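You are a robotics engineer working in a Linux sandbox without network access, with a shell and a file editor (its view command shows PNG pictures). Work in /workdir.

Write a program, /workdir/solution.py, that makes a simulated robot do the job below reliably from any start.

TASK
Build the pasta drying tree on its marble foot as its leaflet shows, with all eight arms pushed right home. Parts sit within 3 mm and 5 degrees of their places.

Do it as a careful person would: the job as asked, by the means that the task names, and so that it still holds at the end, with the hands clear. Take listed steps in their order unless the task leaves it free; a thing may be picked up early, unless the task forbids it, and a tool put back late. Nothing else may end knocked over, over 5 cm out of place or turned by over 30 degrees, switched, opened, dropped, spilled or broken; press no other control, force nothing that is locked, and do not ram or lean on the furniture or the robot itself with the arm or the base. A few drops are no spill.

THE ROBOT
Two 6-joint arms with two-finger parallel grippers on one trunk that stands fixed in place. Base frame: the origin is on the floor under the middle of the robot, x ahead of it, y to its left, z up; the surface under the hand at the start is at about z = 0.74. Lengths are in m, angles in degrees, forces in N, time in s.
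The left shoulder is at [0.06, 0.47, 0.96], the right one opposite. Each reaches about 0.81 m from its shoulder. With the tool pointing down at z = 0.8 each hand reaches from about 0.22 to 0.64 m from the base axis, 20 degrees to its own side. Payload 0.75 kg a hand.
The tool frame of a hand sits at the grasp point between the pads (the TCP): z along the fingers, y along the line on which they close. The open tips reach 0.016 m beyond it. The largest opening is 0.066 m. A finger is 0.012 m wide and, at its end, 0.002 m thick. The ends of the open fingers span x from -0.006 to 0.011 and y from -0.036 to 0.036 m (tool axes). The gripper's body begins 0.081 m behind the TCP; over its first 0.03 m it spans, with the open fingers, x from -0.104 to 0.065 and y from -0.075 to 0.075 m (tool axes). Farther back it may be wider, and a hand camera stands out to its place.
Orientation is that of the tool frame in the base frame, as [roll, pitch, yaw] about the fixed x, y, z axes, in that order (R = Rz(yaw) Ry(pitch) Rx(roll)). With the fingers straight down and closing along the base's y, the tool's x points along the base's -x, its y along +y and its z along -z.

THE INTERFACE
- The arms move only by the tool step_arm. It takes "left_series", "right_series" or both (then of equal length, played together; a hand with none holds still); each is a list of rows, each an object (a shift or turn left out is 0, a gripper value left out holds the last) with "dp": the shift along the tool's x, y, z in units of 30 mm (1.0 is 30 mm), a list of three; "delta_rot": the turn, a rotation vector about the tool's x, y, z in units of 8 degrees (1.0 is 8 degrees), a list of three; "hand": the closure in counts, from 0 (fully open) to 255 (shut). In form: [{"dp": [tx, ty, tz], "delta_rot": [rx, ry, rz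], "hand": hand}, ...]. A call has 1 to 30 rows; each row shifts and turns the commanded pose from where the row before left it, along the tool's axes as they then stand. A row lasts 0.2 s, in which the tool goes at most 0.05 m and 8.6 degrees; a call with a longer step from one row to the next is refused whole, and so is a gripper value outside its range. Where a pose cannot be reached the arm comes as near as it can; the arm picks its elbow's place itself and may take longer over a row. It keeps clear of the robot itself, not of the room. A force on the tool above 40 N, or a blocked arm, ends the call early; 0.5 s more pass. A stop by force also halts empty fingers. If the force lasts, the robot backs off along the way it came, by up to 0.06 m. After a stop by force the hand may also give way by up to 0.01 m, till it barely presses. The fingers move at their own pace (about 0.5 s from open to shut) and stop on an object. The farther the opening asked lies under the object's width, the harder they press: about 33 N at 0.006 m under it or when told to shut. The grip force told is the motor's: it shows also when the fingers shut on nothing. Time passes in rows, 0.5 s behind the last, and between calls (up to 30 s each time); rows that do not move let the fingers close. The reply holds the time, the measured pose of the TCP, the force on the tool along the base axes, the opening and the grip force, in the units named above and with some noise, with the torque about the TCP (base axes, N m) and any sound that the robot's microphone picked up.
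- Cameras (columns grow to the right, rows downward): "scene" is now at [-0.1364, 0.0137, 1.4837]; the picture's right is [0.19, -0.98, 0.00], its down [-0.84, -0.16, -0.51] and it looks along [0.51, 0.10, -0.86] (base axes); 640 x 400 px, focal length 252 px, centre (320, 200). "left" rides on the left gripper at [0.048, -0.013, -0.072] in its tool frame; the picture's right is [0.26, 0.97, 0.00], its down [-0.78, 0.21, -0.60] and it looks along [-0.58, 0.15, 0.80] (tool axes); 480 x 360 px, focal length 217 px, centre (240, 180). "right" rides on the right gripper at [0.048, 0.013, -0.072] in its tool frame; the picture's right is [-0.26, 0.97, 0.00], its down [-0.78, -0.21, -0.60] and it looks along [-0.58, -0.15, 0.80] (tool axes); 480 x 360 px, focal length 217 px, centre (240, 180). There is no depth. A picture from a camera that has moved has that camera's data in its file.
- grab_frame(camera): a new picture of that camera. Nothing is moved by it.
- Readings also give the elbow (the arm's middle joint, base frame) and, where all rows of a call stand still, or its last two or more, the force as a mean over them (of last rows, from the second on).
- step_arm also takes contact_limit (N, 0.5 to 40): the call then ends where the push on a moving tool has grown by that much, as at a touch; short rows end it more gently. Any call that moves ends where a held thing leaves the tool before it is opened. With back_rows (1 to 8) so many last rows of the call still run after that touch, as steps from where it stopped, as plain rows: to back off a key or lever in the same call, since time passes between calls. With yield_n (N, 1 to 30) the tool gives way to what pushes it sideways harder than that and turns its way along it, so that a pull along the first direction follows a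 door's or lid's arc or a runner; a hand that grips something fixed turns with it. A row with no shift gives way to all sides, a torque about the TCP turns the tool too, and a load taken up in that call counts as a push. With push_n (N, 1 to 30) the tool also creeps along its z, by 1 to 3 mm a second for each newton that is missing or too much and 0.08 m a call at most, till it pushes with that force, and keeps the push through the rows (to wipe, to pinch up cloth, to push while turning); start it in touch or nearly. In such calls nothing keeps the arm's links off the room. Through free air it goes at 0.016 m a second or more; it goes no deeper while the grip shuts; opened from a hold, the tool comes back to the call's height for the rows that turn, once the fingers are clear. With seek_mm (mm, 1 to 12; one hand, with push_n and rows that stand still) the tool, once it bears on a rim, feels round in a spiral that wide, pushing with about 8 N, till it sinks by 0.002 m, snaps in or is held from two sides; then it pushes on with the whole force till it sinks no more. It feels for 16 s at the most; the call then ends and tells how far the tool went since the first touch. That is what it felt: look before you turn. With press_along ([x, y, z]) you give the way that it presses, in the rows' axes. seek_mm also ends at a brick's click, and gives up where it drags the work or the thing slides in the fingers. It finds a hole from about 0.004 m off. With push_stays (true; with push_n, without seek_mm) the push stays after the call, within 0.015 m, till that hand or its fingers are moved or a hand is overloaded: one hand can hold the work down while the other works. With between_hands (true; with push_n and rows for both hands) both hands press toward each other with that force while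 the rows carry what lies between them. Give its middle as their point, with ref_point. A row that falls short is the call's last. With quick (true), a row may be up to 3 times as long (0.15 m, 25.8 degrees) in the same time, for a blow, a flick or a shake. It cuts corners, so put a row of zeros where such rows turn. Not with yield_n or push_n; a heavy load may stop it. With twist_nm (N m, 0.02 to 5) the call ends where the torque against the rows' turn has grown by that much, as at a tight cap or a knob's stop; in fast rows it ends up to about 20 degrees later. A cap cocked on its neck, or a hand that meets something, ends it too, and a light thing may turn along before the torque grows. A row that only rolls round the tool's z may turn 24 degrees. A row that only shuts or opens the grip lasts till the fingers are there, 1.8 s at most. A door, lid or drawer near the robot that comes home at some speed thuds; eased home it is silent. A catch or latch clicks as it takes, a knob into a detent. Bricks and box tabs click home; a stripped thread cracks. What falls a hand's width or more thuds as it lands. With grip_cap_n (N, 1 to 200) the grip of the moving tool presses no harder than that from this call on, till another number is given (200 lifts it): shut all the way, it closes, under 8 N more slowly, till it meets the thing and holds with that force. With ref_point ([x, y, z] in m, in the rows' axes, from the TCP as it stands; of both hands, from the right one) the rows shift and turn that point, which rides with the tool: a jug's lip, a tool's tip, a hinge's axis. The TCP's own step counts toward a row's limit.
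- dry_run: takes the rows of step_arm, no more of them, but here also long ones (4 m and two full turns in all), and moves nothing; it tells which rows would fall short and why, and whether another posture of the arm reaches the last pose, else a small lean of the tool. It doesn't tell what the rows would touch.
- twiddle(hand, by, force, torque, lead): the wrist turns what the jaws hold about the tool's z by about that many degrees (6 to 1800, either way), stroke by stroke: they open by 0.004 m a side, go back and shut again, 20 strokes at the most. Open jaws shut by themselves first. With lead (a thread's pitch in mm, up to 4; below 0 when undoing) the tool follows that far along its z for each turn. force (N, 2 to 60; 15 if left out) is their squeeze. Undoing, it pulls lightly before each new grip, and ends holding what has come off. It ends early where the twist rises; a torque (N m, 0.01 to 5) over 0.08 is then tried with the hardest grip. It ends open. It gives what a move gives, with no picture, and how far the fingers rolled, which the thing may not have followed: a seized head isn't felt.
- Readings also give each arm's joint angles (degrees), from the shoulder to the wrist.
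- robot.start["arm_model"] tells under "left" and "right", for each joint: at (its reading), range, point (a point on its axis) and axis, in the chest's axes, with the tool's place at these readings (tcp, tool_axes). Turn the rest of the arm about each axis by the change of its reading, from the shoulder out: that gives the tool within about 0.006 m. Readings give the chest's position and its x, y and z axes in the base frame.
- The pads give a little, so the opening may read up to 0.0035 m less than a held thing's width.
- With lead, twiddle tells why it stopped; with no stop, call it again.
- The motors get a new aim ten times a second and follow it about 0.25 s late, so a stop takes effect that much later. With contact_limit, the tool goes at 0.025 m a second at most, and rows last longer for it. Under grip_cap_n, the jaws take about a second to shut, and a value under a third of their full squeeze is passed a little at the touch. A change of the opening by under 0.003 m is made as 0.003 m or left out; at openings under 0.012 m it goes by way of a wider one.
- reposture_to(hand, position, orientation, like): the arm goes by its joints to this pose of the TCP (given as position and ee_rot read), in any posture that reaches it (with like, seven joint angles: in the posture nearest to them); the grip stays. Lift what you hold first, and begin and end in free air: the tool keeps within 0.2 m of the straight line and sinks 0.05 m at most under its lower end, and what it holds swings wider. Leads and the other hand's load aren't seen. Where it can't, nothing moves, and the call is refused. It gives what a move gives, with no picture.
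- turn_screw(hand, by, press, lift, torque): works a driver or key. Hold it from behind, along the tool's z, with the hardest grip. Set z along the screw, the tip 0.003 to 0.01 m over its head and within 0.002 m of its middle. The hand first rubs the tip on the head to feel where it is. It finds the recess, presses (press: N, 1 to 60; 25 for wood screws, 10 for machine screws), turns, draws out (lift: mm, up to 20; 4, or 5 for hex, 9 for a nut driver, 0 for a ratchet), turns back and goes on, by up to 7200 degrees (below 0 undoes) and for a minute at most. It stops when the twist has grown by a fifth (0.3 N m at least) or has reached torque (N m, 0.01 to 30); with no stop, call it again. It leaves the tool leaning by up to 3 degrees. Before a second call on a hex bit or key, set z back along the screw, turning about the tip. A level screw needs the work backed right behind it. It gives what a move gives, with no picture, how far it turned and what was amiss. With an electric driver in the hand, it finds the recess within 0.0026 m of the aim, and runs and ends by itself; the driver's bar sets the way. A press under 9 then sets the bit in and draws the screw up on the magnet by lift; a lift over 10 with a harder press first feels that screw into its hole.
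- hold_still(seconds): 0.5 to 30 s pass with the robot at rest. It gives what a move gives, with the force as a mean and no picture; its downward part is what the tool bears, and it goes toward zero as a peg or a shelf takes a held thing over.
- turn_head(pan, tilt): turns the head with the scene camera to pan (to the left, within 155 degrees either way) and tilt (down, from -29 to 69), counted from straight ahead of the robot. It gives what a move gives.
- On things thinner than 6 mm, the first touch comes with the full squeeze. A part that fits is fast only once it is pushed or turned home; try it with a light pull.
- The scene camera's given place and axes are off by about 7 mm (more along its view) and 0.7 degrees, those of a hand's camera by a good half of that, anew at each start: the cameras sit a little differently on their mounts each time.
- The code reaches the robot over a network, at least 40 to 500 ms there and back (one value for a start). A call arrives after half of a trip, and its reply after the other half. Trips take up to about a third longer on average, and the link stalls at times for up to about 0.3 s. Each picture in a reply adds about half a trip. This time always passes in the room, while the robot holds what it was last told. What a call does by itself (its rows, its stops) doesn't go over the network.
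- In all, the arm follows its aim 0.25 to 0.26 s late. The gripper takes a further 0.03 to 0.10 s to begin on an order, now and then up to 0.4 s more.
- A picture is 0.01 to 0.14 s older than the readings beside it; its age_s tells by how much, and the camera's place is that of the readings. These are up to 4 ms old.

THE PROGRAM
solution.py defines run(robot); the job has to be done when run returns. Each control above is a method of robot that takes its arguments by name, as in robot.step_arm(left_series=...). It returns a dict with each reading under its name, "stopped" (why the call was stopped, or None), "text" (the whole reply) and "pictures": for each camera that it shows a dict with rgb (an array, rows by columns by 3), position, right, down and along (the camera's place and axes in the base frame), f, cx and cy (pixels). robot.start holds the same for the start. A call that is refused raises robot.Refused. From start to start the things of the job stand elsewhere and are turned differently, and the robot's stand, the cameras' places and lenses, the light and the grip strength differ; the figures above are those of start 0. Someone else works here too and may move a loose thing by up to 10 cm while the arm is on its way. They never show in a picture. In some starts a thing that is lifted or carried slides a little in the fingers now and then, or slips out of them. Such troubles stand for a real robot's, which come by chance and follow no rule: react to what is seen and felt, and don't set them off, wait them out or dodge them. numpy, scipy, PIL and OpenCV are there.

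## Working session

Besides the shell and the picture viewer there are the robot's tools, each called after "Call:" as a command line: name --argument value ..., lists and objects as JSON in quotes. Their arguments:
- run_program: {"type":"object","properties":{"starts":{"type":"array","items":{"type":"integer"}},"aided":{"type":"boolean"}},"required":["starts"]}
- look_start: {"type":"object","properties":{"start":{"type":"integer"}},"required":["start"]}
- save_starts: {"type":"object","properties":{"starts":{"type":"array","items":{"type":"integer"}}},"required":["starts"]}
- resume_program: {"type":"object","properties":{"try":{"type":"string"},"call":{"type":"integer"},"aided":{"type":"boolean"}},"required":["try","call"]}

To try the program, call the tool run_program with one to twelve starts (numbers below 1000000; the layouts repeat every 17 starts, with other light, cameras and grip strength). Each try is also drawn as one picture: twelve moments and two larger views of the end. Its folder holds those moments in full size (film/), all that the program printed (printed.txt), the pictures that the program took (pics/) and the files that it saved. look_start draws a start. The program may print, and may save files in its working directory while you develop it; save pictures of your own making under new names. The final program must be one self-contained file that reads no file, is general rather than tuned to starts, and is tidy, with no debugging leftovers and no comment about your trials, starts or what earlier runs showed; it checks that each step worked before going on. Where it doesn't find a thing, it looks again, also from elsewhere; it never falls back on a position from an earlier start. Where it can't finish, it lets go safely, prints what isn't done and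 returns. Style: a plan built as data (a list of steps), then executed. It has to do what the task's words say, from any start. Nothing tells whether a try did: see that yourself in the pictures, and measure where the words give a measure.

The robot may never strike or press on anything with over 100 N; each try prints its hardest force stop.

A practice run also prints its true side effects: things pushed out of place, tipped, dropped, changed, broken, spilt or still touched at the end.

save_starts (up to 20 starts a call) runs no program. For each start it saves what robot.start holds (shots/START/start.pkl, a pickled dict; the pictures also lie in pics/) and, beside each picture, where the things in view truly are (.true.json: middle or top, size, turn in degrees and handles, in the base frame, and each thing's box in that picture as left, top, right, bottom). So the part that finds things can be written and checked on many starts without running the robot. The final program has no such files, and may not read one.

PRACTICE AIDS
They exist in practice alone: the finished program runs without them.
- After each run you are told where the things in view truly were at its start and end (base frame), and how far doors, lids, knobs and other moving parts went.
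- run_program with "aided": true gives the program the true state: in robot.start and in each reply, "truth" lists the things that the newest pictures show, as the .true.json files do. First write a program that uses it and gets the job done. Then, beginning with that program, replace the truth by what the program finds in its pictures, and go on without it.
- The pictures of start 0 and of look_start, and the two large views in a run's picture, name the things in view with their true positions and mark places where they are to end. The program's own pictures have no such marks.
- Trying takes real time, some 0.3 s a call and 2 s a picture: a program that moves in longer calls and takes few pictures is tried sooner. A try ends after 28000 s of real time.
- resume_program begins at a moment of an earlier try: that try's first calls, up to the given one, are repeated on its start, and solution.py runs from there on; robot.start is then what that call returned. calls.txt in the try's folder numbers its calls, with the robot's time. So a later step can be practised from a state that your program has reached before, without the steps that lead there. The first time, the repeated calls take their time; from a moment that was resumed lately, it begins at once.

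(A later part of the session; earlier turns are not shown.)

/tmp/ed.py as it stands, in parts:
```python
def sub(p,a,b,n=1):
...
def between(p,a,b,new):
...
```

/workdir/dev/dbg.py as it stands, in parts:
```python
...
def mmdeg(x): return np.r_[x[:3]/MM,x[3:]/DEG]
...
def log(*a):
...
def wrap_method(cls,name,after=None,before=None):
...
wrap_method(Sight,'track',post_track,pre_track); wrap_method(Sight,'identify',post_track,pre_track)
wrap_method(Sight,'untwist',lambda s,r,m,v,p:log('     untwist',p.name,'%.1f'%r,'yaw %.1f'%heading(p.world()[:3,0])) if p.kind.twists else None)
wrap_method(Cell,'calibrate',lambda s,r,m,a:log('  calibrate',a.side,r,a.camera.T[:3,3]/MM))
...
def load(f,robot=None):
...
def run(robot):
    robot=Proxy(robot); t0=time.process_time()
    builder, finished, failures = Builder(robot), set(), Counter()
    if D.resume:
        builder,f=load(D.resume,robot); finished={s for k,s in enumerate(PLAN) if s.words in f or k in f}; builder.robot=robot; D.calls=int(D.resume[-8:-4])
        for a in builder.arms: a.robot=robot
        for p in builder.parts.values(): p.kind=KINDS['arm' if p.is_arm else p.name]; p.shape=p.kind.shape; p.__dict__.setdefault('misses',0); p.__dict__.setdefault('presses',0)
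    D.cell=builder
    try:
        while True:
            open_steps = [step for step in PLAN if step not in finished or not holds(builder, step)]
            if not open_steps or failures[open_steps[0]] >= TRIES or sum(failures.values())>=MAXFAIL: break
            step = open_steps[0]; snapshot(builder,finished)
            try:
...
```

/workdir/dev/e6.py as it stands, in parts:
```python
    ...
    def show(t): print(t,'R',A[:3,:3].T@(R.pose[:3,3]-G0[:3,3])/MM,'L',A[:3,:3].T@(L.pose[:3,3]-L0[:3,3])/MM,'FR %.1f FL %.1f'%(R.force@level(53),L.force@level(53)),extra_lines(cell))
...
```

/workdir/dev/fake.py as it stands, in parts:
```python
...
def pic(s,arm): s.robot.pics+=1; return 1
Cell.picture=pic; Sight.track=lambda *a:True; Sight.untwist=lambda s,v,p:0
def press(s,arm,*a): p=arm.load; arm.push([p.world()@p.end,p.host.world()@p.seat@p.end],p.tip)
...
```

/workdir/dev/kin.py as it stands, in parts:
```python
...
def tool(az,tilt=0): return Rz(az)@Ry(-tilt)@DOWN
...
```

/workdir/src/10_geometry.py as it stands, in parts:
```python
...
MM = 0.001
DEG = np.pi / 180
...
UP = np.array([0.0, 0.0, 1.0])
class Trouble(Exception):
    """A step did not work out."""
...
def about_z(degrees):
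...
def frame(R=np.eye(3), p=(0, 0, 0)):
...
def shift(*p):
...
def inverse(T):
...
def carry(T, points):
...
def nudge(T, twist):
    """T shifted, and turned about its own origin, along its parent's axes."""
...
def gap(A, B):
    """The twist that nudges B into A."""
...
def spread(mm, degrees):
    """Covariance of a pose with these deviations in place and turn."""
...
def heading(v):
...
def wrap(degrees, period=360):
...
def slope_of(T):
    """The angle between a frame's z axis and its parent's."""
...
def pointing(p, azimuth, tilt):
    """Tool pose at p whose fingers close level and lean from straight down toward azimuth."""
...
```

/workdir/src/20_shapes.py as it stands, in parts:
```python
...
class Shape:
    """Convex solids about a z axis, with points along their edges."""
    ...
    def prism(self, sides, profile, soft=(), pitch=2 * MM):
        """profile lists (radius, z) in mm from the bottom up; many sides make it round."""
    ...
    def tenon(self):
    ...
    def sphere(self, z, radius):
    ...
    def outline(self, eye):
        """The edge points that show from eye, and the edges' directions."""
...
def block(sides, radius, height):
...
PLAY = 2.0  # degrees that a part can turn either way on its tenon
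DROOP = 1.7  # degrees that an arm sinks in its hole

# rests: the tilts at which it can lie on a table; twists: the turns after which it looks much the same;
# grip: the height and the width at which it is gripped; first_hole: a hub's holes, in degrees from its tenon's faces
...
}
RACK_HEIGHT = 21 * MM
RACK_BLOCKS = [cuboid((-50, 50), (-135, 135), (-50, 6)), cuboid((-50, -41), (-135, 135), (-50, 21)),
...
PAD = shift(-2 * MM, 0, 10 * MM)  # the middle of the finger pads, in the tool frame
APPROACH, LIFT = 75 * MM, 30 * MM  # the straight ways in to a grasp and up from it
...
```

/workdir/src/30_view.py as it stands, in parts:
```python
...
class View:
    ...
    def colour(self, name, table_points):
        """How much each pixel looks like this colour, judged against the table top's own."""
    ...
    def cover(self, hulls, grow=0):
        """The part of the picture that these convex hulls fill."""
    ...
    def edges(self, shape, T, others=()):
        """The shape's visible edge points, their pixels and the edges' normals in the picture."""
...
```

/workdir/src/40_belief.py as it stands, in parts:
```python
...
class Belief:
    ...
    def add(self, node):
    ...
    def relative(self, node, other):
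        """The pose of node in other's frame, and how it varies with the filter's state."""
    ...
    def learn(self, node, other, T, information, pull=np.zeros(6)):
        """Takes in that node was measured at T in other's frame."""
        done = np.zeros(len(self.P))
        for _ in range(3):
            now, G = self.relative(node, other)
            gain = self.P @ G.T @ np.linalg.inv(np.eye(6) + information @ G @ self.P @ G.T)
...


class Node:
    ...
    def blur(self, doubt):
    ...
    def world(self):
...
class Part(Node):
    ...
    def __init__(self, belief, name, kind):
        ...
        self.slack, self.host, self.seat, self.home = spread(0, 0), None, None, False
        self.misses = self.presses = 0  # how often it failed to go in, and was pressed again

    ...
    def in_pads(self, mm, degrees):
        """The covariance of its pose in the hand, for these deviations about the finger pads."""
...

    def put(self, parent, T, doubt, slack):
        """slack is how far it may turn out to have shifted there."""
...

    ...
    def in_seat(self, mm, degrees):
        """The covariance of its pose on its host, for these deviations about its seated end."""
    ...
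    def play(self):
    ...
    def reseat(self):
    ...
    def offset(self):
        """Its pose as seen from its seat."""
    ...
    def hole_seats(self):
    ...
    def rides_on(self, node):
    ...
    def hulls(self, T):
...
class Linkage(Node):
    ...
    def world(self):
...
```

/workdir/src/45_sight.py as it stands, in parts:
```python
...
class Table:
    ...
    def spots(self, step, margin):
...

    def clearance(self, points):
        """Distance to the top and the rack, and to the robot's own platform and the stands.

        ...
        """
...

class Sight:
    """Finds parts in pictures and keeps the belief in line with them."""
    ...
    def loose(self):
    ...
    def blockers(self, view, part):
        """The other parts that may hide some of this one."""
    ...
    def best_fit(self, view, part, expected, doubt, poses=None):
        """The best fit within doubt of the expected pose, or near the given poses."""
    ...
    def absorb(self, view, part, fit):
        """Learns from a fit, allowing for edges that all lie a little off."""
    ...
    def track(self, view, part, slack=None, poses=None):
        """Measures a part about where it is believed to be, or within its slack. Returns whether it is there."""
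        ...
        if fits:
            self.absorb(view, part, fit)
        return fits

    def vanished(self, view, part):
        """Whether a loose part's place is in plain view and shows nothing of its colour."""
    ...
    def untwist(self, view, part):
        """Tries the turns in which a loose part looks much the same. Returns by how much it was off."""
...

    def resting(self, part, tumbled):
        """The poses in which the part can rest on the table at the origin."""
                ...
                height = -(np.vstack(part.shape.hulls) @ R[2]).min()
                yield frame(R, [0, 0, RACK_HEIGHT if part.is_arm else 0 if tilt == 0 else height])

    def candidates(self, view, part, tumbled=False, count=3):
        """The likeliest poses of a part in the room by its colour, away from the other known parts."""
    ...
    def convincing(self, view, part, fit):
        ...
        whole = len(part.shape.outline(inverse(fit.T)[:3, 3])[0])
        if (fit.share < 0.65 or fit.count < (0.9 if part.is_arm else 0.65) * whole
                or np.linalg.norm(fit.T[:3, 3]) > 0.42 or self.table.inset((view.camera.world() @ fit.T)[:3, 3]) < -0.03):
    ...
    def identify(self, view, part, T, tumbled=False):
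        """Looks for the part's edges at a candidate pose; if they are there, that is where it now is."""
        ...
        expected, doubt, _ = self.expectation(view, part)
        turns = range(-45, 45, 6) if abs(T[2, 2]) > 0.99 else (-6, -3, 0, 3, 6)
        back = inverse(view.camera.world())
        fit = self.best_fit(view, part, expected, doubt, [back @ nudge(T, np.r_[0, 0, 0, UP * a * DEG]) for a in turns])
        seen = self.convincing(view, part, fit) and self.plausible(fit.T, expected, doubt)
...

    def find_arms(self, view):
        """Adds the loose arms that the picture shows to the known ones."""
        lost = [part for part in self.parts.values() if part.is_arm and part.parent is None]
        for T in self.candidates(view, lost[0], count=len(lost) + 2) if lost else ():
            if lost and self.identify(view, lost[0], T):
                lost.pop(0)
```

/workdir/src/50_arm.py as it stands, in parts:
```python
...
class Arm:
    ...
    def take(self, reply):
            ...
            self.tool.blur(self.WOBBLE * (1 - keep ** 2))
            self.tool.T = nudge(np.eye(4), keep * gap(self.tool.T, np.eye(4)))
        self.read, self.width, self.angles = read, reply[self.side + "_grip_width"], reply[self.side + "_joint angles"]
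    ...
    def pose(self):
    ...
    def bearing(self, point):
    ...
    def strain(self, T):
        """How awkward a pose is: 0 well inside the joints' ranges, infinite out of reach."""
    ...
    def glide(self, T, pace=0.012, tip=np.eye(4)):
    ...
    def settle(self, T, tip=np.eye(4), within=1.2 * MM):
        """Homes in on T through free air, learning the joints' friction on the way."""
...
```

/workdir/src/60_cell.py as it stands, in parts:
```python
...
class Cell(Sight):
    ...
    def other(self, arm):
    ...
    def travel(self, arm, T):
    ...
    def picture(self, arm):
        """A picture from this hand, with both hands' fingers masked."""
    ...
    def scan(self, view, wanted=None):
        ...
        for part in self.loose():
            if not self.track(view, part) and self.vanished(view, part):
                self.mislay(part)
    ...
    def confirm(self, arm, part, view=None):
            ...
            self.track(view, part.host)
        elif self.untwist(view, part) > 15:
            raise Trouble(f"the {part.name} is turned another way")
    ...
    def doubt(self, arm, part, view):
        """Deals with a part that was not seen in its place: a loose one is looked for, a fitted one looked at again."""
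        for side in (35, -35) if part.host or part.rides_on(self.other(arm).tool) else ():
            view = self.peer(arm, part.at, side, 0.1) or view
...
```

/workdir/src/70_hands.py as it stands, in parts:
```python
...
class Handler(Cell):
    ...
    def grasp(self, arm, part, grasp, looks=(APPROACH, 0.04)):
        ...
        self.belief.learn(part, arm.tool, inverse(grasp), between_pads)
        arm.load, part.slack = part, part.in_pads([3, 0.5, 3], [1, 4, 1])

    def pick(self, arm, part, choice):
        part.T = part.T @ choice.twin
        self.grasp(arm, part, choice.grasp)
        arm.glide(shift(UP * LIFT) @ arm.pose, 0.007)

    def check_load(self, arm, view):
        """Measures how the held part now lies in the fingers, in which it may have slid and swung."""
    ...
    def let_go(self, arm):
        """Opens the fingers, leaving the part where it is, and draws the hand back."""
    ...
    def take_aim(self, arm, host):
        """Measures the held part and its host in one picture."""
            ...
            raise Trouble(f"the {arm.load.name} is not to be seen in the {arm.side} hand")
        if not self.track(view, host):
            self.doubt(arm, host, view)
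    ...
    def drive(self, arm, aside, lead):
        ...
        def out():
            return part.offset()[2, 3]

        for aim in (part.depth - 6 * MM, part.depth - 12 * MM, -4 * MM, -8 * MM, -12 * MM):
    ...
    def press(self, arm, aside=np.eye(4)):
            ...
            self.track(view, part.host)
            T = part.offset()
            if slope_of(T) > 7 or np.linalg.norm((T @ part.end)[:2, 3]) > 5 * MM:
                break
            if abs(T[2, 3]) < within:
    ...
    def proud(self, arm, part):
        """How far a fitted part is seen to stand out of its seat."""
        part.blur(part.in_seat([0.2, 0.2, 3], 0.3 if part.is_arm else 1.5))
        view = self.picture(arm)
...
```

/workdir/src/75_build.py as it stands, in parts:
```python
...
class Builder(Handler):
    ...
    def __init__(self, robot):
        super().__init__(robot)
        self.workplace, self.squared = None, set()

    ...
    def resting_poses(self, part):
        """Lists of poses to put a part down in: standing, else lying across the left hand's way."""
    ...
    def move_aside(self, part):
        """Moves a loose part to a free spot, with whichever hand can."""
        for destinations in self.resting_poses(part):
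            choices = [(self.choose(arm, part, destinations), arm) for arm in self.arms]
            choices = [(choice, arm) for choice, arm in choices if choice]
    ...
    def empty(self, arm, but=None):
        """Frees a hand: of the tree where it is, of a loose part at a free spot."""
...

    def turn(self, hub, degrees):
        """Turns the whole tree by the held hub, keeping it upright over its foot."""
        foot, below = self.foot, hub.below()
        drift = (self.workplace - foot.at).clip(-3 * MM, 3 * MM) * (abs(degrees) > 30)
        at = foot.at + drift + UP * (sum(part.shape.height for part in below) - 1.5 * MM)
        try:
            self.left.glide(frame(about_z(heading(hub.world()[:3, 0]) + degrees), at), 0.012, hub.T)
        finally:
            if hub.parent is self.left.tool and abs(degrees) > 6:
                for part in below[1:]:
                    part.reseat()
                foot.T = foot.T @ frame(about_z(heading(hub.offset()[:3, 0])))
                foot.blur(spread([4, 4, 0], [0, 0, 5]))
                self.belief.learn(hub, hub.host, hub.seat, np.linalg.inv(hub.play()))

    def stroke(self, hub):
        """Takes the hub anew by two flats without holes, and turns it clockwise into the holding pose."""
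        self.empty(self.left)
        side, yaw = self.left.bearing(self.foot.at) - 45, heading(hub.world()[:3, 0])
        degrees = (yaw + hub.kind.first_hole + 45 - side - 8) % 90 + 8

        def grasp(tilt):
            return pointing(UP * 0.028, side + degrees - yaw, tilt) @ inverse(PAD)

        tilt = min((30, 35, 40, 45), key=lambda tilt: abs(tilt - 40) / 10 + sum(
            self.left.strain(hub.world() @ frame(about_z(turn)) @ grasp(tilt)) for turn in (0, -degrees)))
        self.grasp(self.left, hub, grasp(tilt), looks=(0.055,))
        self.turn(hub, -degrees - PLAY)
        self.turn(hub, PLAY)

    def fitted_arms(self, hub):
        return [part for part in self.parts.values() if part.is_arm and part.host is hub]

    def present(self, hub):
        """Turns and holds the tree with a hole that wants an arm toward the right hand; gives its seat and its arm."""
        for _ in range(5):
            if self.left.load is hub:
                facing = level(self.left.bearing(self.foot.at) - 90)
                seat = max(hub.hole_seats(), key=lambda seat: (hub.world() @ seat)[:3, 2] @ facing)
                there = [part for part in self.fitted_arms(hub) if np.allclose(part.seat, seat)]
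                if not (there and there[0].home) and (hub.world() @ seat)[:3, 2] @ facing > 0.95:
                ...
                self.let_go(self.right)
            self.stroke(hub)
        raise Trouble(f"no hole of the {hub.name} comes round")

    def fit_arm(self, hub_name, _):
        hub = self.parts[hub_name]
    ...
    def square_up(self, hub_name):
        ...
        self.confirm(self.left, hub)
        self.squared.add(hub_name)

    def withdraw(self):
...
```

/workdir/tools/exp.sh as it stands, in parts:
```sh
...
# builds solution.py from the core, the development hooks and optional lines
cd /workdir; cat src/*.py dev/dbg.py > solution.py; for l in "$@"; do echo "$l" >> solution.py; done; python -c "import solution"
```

View /tmp/m.png

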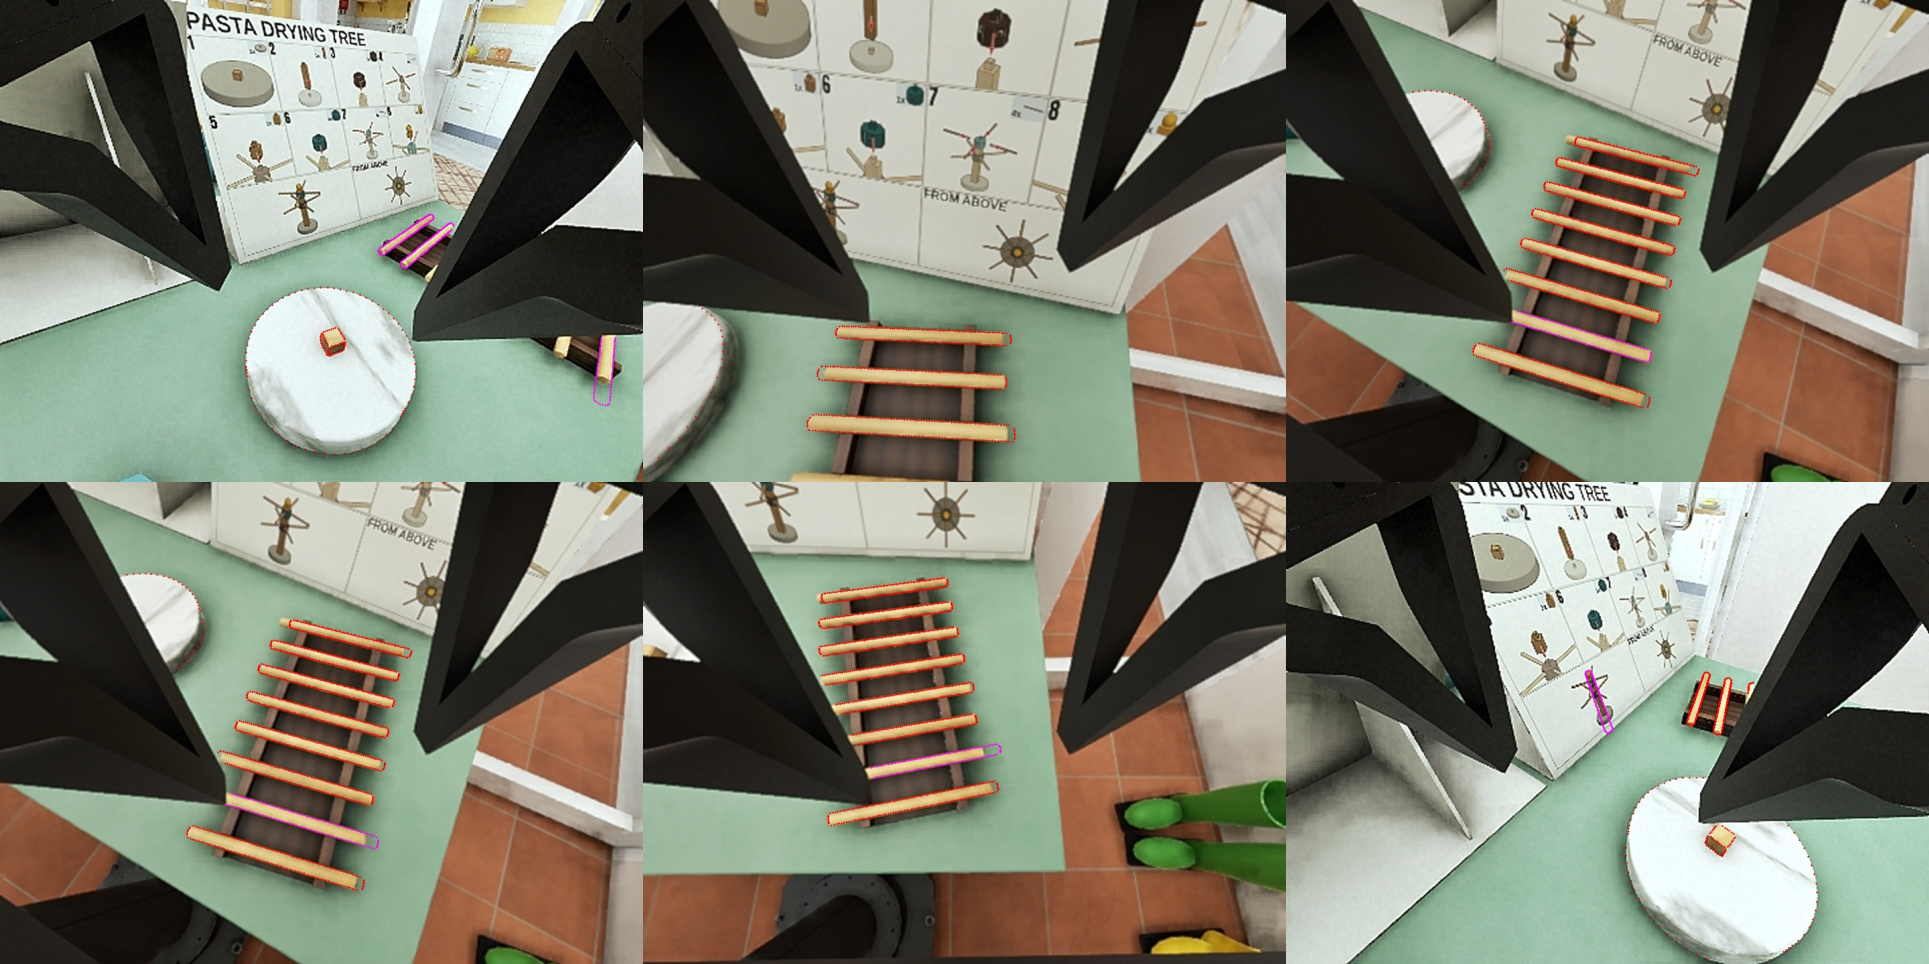

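```bash
cd /workdir; cat > /tmp/e.py <<'EOF'
import sys; sys.path.insert(0,'/workdir/tools')
from ed import *
# likenesses
between('src/20_shapes.py','# rests: the tilts','RACK_HEIGHT =','''
def turns(*degrees):
    return [frame(about_z(turn)) for turn in degrees]


# rests: the tilts at which it can lie on a table; likenesses: other poses in which it looks much the same;
# grip: the height and the width at which it is gripped; first_hole: a hub's holes, in degrees from its tenon's faces
Kind = namedtuple("Kind", "shape colour rests likenesses grip first_hole", defaults=(None,))
KINDS = {
    "foot": Kind(Shape(26, 75).prism(64, [(75, 3), (75, 24), (73, 26)], (1, 2), 5 * MM).tenon(), "white", [0],
                 turns(*range(-40, 50, 8)), (41, 16)),
    "column": Kind(block(4, 17, 130).tenon(), "wood", [0, 90], [], (65, 34)),
    "dark hub": Kind(block(8, 28, 36).tenon().holes(45), "brown", [0, 90, 145, 180], turns(45), (24, 56), 45),
    "spacer": Kind(block(4, 17, 40).tenon(), "wood", [0, 90, 180], [], (25, 34)),
    "teal hub": Kind(block(8, 28, 36).tenon().holes(0), "teal", [0, 90, 145, 180], turns(45), (24, 56), 0),
    "finial": Kind(block(4, 17, 18).sphere(35 * MM, 18 * MM), "yellow", [0, 88], [], (16, 34)),
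    "arm": Kind(Shape(150, 5).prism(20, [(3.5, -75), (5, -73.5), (5, 73.5), (3.5, 75)], (0, 1, 2, 3)), "wood", [90],
                [shift(0, 0, slide * MM) for slide in range(-21, 22, 3)], (0, 10)),
}
''')
between('src/45_sight.py','    def vanished(self, view, part):','    def resting(self','''    def shown(self, view, part):
        """The share of the part's edges that the picture should show."""
        T = inverse(view.camera.world()) @ part.world()
        return len(view.edges(part.shape, T, self.blockers(view, part))[0]) / len(part.shape.outline(inverse(T)[:3, 3])[0])

    def vanished(self, view, part):
        """Whether a loose part's place is in plain view and shows nothing of its colour."""
        if np.linalg.norm(part.at - view.camera.at) > 0.3 or self.shown(view, part) < 0.7:
            return False
        body = view.cover(part.hulls(inverse(view.camera.world()))) & view.free
        return view.colour(part.kind.colour, self.table.spots(0.01, 0.01))[body].mean() < 0.1

    def reconsider(self, view, part):
        """Tries the poses in which a loose part looks much the same. Returns by how much it was turned."""
        T, others = self.belief.relative(part, view.camera)[0], self.blockers(view, part)
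        starts = [T, *(T @ like for like in part.kind.likenesses)]
        now, *fits = [view.fit(part.shape, start, start, spread(1, 3), others, (3, 2, 2)) for start in starts]
        best = max(fits, key=lambda fit: fit.share, default=now)
        if best.share < now.share + 0.015:
            return 0
        change = inverse(T) @ best.T
        turn = heading(change[:3, 0]) * (not part.is_arm)
        part.T = part.T @ frame(about_z(turn), UP * change[2, 3] * part.is_arm)
        part.blur(part.axial(2 * part.is_arm, 3))
        self.track(view, part)
        return abs(turn)

''')
sub('src/45_sight.py','RACK_HEIGHT if part.is_arm else 0 if tilt == 0 else height','RACK_HEIGHT if part.is_arm and not tumbled else 0 if tilt == 0 else height')
sub('src/45_sight.py','(0.9 if part.is_arm else 0.65) * whole','(0.75 if part.is_arm else 0.65) * whole')
sub('src/45_sight.py','''            self.absorb(view, part, fit)
        else:
            part.parent''','''            self.absorb(view, part, fit)
            self.reconsider(view, part)
        else:
            part.parent''')
between('src/45_sight.py','    def find_arms(self, view):',None,'''    def find_arms(self, view):
        """Adds the loose arms that the picture shows, on the rack or off it, to the known ones."""
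        lost = [part for part in self.parts.values() if part.is_arm and part.parent is None]
        for tumbled in (False,) if self.table.rack is None else (False, True):
            for T in self.candidates(view, lost[0], tumbled, len(lost) + 2) if lost else ():
                if lost and (tumbled or self.table.on_rack(T[:3, 3])) and self.identify(view, lost[0], T, tumbled):
                    lost.pop(0)
''')
sub('src/45_sight.py','''    def clearance(self, points):''','''    def on_rack(self, point):
        return self.rack is None or (abs(carry(inverse(self.rack), point)[:2]) < [0.04, 0.14]).all()

    def clearance(self, points):''')
sub('src/45_sight.py','''        turns = range(-45, 45, 6) if abs(T[2, 2]) > 0.99 else (-6, -3, 0, 3, 6)
        back = inverse(view.camera.world())
        fit = self.best_fit(view, part, expected, doubt, [back @ nudge(T, np.r_[0, 0, 0, UP * a * DEG]) for a in turns])''','''        yaws = range(-45, 45, 6) if abs(T[2, 2]) > 0.99 else (-6, -3, 0, 3, 6)
        back = inverse(view.camera.world())
        fit = self.best_fit(view, part, expected, doubt, [back @ nudge(T, np.r_[0, 0, 0, UP * a * DEG]) for a in yaws])''')
sub('src/40_belief.py','''    def put(self, parent''','''    def axial(self, mm, degrees):
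        """The covariance of its pose, for these deviations along and about its own axis."""
        axes = np.kron(np.eye(2), self.T[:3, :3])
        return axes @ spread([0, 0, mm], [0, 0, degrees]) @ axes.T

    def put(self, parent''')
sub('src/40_belief.py','''        self.misses = self.presses = 0''','''        self.origin = None  # the pose from which it was picked up
        self.misses = self.presses = 0''')
sub('src/50_arm.py','''            self.tool.T = nudge(''','''            self.linkage.blur(np.eye(6) * (0.1 * DEG) ** 2 * (1 - keep ** 2))
            self.tool.T = nudge(''')
sub('src/60_cell.py','''            if not self.track(view, part) and self.vanished(view, part):''','''            if self.shown(view, part) > 0.5 and not self.track(view, part) and self.vanished(view, part):''')
sub('src/60_cell.py','self.untwist(','self.reconsider(')
sub('src/60_cell.py','if part.host or part.rides_on(self.other(arm).tool) else','if part.host else')
sub('src/70_hands.py','arm.load, part.slack = part, part.in_pads([3, 0.5, 3], [1, 4, 1])','arm.load, part.slack = part, spread(0, 0)')
sub('src/70_hands.py','''        self.grasp(arm, part, choice.grasp)
        arm.glide(shift(UP * LIFT)''','''        self.grasp(arm, part, choice.grasp)
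        part.origin = part.world()
        arm.glide(shift(UP * LIFT)''')
between('src/70_hands.py','        if not self.track(view, host):','        for _ in range(3):\n            arm.settle(goal(8','''        if not self.track(view, host) and host is not self.other(arm).load:
            self.doubt(arm, host, view)
        if host is not self.foot:
            self.track(view, self.foot)

    def sees_tip(self, part, holder):
        """Measures the tip of a held arm, and the hub, with the camera of the hand that holds the hub."""
        view = self.picture(holder)
        self.check_load(holder, view)
        part.blur(part.in_pads([0.7, 0.1, 0.7], [0.1, 0.7, 0.1]) + part.axial(3, 0))
        T = inverse(holder.camera.world()) @ part.world()
        return self.track(view, part, part.axial(12, 0), [T @ shift(0, 0, slide * MM) for slide in range(-15, 36, 5)])

    def enter(self, arm, host, seat):
        """Lines the held part up with a seat of host, by sight, and brings it home there."""
        part = arm.load

        def goal(out, above=0.0):
            return shift(UP * above) @ host.world() @ seat @ shift(0, 0, part.depth + out) @ part.end

        self.travel(arm, goal(0.03, 0.075 * part.is_arm) @ inverse(part.tip))
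        self.take_aim(arm, host)
        if part.is_arm:  # level with the hole, the fingers hide most of it; so the tip is first shown over the hub
            for out in (-6 * MM, -24 * MM):
                arm.settle(goal(out, 0.034), part.tip, 3 * MM)
                if self.sees_tip(part, self.other(arm)):
                    break
            arm.glide(goal(0.012, 0.025), tip=part.tip)
''')
sub('src/70_hands.py','''        T = part.offset()
        return T[2, 3] + max(0, slope_of(T) - 2 - DROOP * part.is_arm) * MM
''','''        return part.offset()[2, 3]
''')
sub('src/70_hands.py','part.blur(part.in_seat([0.2, 0.2, 3], 0.3 if part.is_arm else 1.5))','part.blur(part.in_seat([0.2, 0.2, 3], 0.3))')
sub('src/75_build.py','''        for destinations in self.resting_poses(part):
            cost, T''','''        places = list(self.resting_poses(part))
        places.insert(0 if part.is_arm else len(places), [part.origin])
        for destinations in places:
            cost, T''')
between('src/75_build.py','    def turn(self, hub, degrees):','    def fit_arm(self','''    def turn(self, hub, degrees):
        """Turns the whole tree by the held hub, upright over its foot; slowly, since rattling works the arms loose."""
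        foot, below = self.foot, hub.below()
        drift = (self.workplace - foot.at).clip(-2 * MM, 2 * MM) * (abs(degrees) > 30)
        at = foot.at + drift + UP * (sum(part.shape.height for part in below) - 1.5 * MM)
        try:
            self.left.glide(frame(about_z(heading(hub.world()[:3, 0]) + degrees), at), 0.004, hub.T)
        finally:
            if hub.parent is self.left.tool and abs(degrees) > 6:
                hub.blur(hub.axial(0, 4))
                for part in below[1:]:
                    part.reseat()
                foot.T = foot.T @ frame(about_z(heading(hub.offset()[:3, 0])))
                foot.blur(spread([4, 4, 0], [0, 0, 5]))
                self.belief.learn(hub, hub.host, hub.seat, np.linalg.inv(hub.play()))

    def stroke(self, hub, degrees):
        """Takes the hub anew by two flats without holes, and turns it clockwise by this much into the holding pose."""
        side = self.left.bearing(self.foot.at) - 45 + degrees - heading(hub.world()[:3, 0])

        def grasp(tilt):
            return pointing(UP * 0.028, side, tilt) @ inverse(PAD)

        tilt = min((30, 35, 40, 45), key=lambda tilt: abs(tilt - 40) / 10 + sum(
            self.left.strain(hub.world() @ frame(about_z(turn)) @ grasp(tilt)) for turn in (0, -degrees)))
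        self.grasp(self.left, hub, grasp(tilt), looks=(0.055,))
        if abs(degrees) > 6:
            self.turn(hub, -degrees - 2 * PLAY)
            self.turn(hub, PLAY)
        self.check_load(self.left, self.picture(self.left))

    def fitted_arms(self, hub):
        return [part for part in self.parts.values() if part.is_arm and part.host is hub]

    def to_turn(self, hub, seat):
        """How far the tree must turn clockwise for this hole to face the right hand."""
        return wrap(heading((hub.world() @ seat)[:3, 2]) - self.left.bearing(self.foot.at) + 90 - 160) + 160

    def present(self, hub):
        """Turns and holds the tree with a hole that wants an arm toward the right hand; gives its seat and its arm."""
        for _ in range(5):
            holes = [(seat, next((part for part in self.fitted_arms(hub) if np.allclose(part.seat, seat)), None))
                     for seat in hub.hole_seats()]
            seat, part = min((hole for hole in holes if not (hole[1] and hole[1].home)),
                             key=lambda hole: self.to_turn(hub, hole[0]))
            if self.left.load is hub and self.to_turn(hub, seat) < 18:
                return seat, part
            if self.right.load and self.right.load.host:
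                self.let_go(self.right)
            self.empty(self.left)
            degrees = self.to_turn(hub, seat)
            self.stroke(hub, degrees if degrees < 112 else (degrees - 22) % 90 + 22)
        raise Trouble(f"no hole of the {hub.name} comes round")

''')
sub('src/75_build.py','''            self.stroke(hub)
        joints''','''            self.stroke(hub, wrap(self.to_turn(hub, hub.hole_seats()[0]) - 25, 90) + 25)
        joints''')
sub('src/75_build.py','''        self.squared.add(hub_name)
''','')
sub('src/75_build.py','self.workplace, self.squared = None, set()','self.workplace = None')
sub('dev/dbg.py',"wrap_method(Sight,'untwist',lambda s,r,m,v,p:log('     untwist',p.name,'%.1f'%r,'yaw %.1f'%heading(p.world()[:3,0])) if p.kind.twists else None)","wrap_method(Sight,'reconsider',lambda s,r,m,v,p:log('     reconsider',p.name,mmdeg(gap(inverse(m)@p.T,np.eye(4)))) if not np.allclose(m,p.T) else None,lambda s,v,p:p.T)")
sub('dev/dbg.py',"p.__dict__.setdefault('presses',0)","p.__dict__.setdefault('presses',0); p.__dict__.setdefault('origin',None)")
sub('dev/fake.py',"Sight.untwist=","Handler.sees_tip=lambda *a:True; Sight.reconsider=")
EOF
python /tmp/e.py; tools/exp.sh "MAXFAIL=14"; python dev/fake.py 0 1 2 3 4 5 6 7 8 9 10 11 12 13 14 15 16 | cut -c1-420
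```

```text
0 5s calls 320 rows 3181 pics 89 foot [434.  22.] W [434.  22.] | l:teal hub t35 s0.7 | l:column t35 s1.1 | l:dark hub t35 s0.8 | r:arm 1 t25 s0.7 | r:arm 2 t25 s0.7 | l:spacer t25 s0.6 | l:teal hub t35 s0.8 | r:arm 8 t25 s0.5 | l:finial t35 s0.6
1 6s calls 331 rows 3299 pics 91 foot [497. -41.] W [460.  30.] | l:teal hub t25 s0.4 | r:foot t25 s0.2 | l:column t25 s0.4 | l:dark hub t35 s0.7 | r:arm 1 t25 s0.7 | l:spacer t25 s0.5 | l:teal hub t36 s1.3 | r:arm 8 t29 s0.6 | l:finial t35 s0.8
2 5s calls 315 rows 3100 pics 89 foot [437.  84.] W [437.  84.] | l:finial t25 s0.6 | l:column t35 s0.4 | l:dark hub t35 s0.8 | r:arm 1 t25 s3.5 | r:arm 2 t25 s2.0 | r:arm 3 t25 s0.9 | r:arm 4 t25 s0.4 | l:spacer t25 s0.6 | l:teal hub t35 s0.6 | r:arm 8 t25 s0.4 | l:finial t26 s0.7
3 6s calls 351 rows 3566 pics 95 foot [411.  25.] W [360. -10.] | l:spacer t25 s0.6 | l:finial t5 s0.5 | r:foot t25 s0.1 | l:column t35 s0.7 | l:dark hub t15 s0.7 | r:arm 1 t25 s1.1 | r:arm 2 t25 s0.7 | r:arm 3 t25 s0.7 | r:arm 4 t25 s0.7 | l:spacer t26 s0.7 | l:teal hub t35 s0.7 | r:arm 8 t25 s0.6 | l:finial t26 s0.7
4 6s calls 348 rows 3519 pics 95 foot [485. -86.] W [420. -10.] | l:teal hub t25 s0.7 | l:finial t25 s0.6 | r:foot t25 s0.3 | l:column t35 s0.7 | l:dark hub t35 s0.7 | r:arm 1 t25 s0.7 | l:spacer t35 s0.8 | l:teal hub t36 s0.9 | r:arm 8 t25 s0.6 | l:finial t34 s0.6
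5 5s calls 331 rows 3312 pics 91 foot [421.  -3.] W [370.  30.] | l:spacer t25 s0.7 | r:foot t35 s0.5 | l:column t55 s0.9 | l:dark hub t35 s0.8 | r:arm 1 t35 s1.4 | l:spacer t25 s0.6 | l:teal hub t35 s0.9 | r:arm 8 t25 s0.5 | l:finial t15 s0.9
6 5s calls 324 rows 3266 pics 89 foot [385.  21.] W [385.  21.] | l:teal hub t35 s0.8 | l:column t35 s0.6 | l:dark hub t35 s0.5 | r:arm 1 t25 s2.3 | r:arm 2 t35 s1.5 | l:spacer t25 s0.6 | l:teal hub t36 s0.9 | r:arm 8 t25 s0.5 | l:finial t35 s0.7
7 7s calls 345 rows 3429 pics 97 foot [320. -57.] W [320. -57.] | l:spacer t25 s4.6 | l:teal hub t15 s0.4 | l:finial t25 s0.7 | l:column t35 s0.7 | l:dark hub t25 s1.0 | r:arm 1 t29 s0.7 | r:arm 2 t25 s1.5 | r:arm 3 t25 s0.9 | r:arm 4 t25 s0.7 | l:spacer t35 s2.1 | l:teal hub t25 s0.5 | r:arm 8 t25 s0.6 | l:finial t25 s0.6
8 6s calls 345 rows 3426 pics 95 foot [ 385. -126.] W [340. -60.] | l:spacer t25 s0.2 | l:teal hub t25 s0.1 | l:foot t35 s0.3 | l:column t35 s0.6 | l:dark hub t35 s1.0 | r:arm 1 t25 s0.8 | r:arm 2 t25 s0.7 | r:arm 3 t25 s0.7 | l:spacer t35 s0.7 | l:teal hub t35 s0.8 | r:arm 8 t25 s0.5 | l:finial t35 s0.6
9 5s calls 344 rows 3381 pics 95 foot [ 528. -201.] W [410. -10.] | l:column t55 s2.0 | l:teal hub t15 s0.1 | r:foot t25 s0.4 | l:column t25 s0.3 | l:dark hub t25 s0.2 | r:arm 1 t25 s0.7 | r:arm 2 t25 s0.7 | l:spacer t35 s0.7 | l:teal hub t35 s1.6 | r:arm 8 t25 s0.6 | l:finial t35 s5.8
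10 5s calls 322 rows 3105 pics 91 foot [592.  84.] W [490.  60.] | l:dark hub t35 s0.6 | l:foot t35 s1.8 | l:column t35 s0.6 | l:dark hub t35 s0.7 | l:spacer t35 s0.6 | l:teal hub t35 s0.4 | r:arm 6 t29 s0.5 | r:arm 7 t38 s2.2 | r:arm 8 t38 s1.6 | l:finial t35 s0.7
11 5s calls 331 rows 3293 pics 91 foot [411. -83.] W [380. -30.] | l:teal hub t35 s0.7 | r:foot t35 s0.6 | l:column t25 s0.1 | l:dark hub t35 s0.5 | r:arm 1 t25 s0.8 | r:arm 2 t25 s0.7 | l:spacer t35 s0.8 | l:teal hub t36 s0.7 | r:arm 8 t25 s0.5 | l:finial t25 s0.6
12 8s calls 397 rows 3792 pics 111 foot [ 461. -118.] W [340. -60.] | l:dark hub t25 s0.4 | l:spacer t25 s0.6 | l:teal hub t35 s0.4 | l:finial t25 s0.5 | l:teal hub t35 s0.7 | l:finial t5 s0.2 | r:foot t35 s0.6 | l:column t35 s0.7 | l:dark hub t25 s0.7 | r:arm 1 t25 s1.9 | r:arm 2 t25 s1.0 | r:arm 3 t25 s0.7 | r:arm 4 t25 s0.7 | l:spacer t35 s0.6 | l:teal hub t35 s0.7 | r:arm 8 t25 s0.6 | l:finial t36 s0.8
13 5s calls 328 rows 3124 pics 93 foot [442.  49.] W [442.  49.] | l:spacer t35 s1.0 | l:finial t25 s0.6 | l:column t35 s0.6 | l:dark hub t35 s1.0 | r:arm 1 t35 s1.2 | l:spacer t15 s0.0 | l:teal hub t35 s0.7 | r:arm 8 t25 s0.4 | l:finial t25 s0.7
14 6s calls 351 rows 3389 pics 99 foot [543.  49.] W [480.  50.] | l:spacer t35 s1.3 | l:teal hub t25 s1.4 | l:finial t25 s5.3 | l:foot t35 s0.4 | l:column t35 s0.7 | l:dark hub t35 s0.6 | r:arm 1 t35 s3.4 | r:arm 2 t35 s2.4 | r:arm 3 t25 s1.1 | r:arm 4 t25 s0.5 | l:spacer t36 s0.7 | l:teal hub t35 s1.0 | r:arm 8 t25 s0.4 | l:finial t25 s0.6
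15 6s calls 332 rows 3275 pics 91 foot [479. -98.] W [380. -30.] | l:teal hub t35 s0.4 | r:foot t25 s0.2 | l:column t35 s0.5 | l:dark hub t25 s0.7 | r:arm 1 t25 s0.7 | r:arm 2 t25 s0.7 | l:spacer t35 s0.7 | l:teal hub t34 s0.6 | r:arm 8 t25 s1.1 | l:finial t35 s0.8
16 6s calls 348 rows 3512 pics 95 foot [446.  30.] W [420. -10.] | l:spacer t35 s1.3 | l:teal hub t35 s1.4 | r:foot t35 s0.4 | l:column t35 s0.6 | l:dark hub t35 s0.7 | r:arm 1 t25 s0.7 | r:arm 2 t25 s0.7 | l:spacer t25 s0.6 | l:teal hub t26 s0.7 | r:arm 8 t25 s2.5 | l:finial t25 s0.6
```

```bash
cd /workdir; ls; wc -l src/*.py; cat tools/exp.sh; ls runs | tail -8
```

```text
dev
pics
runs
shots
solution.py
src
start0
tools
  127 src/10_geometry.py
  162 src/20_shapes.py
  142 src/30_view.py
  231 src/40_belief.py
  247 src/45_sight.py
  167 src/50_arm.py
   91 src/55_space.py
  169 src/60_cell.py
  200 src/70_hands.py
  295 src/75_build.py
   55 src/80_plan.py
 1886 total
#!/bin/bash
# builds solution.py from the core, the development hooks and optional lines
cd /workdir; cat src/*.py dev/dbg.py > solution.py; for l in "$@"; do echo "$l" >> solution.py; done; python -c "import solution"
017_start2
018_start2
019_start2
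020_start0
020_start1
020_start5
020_start9
021_start1
```

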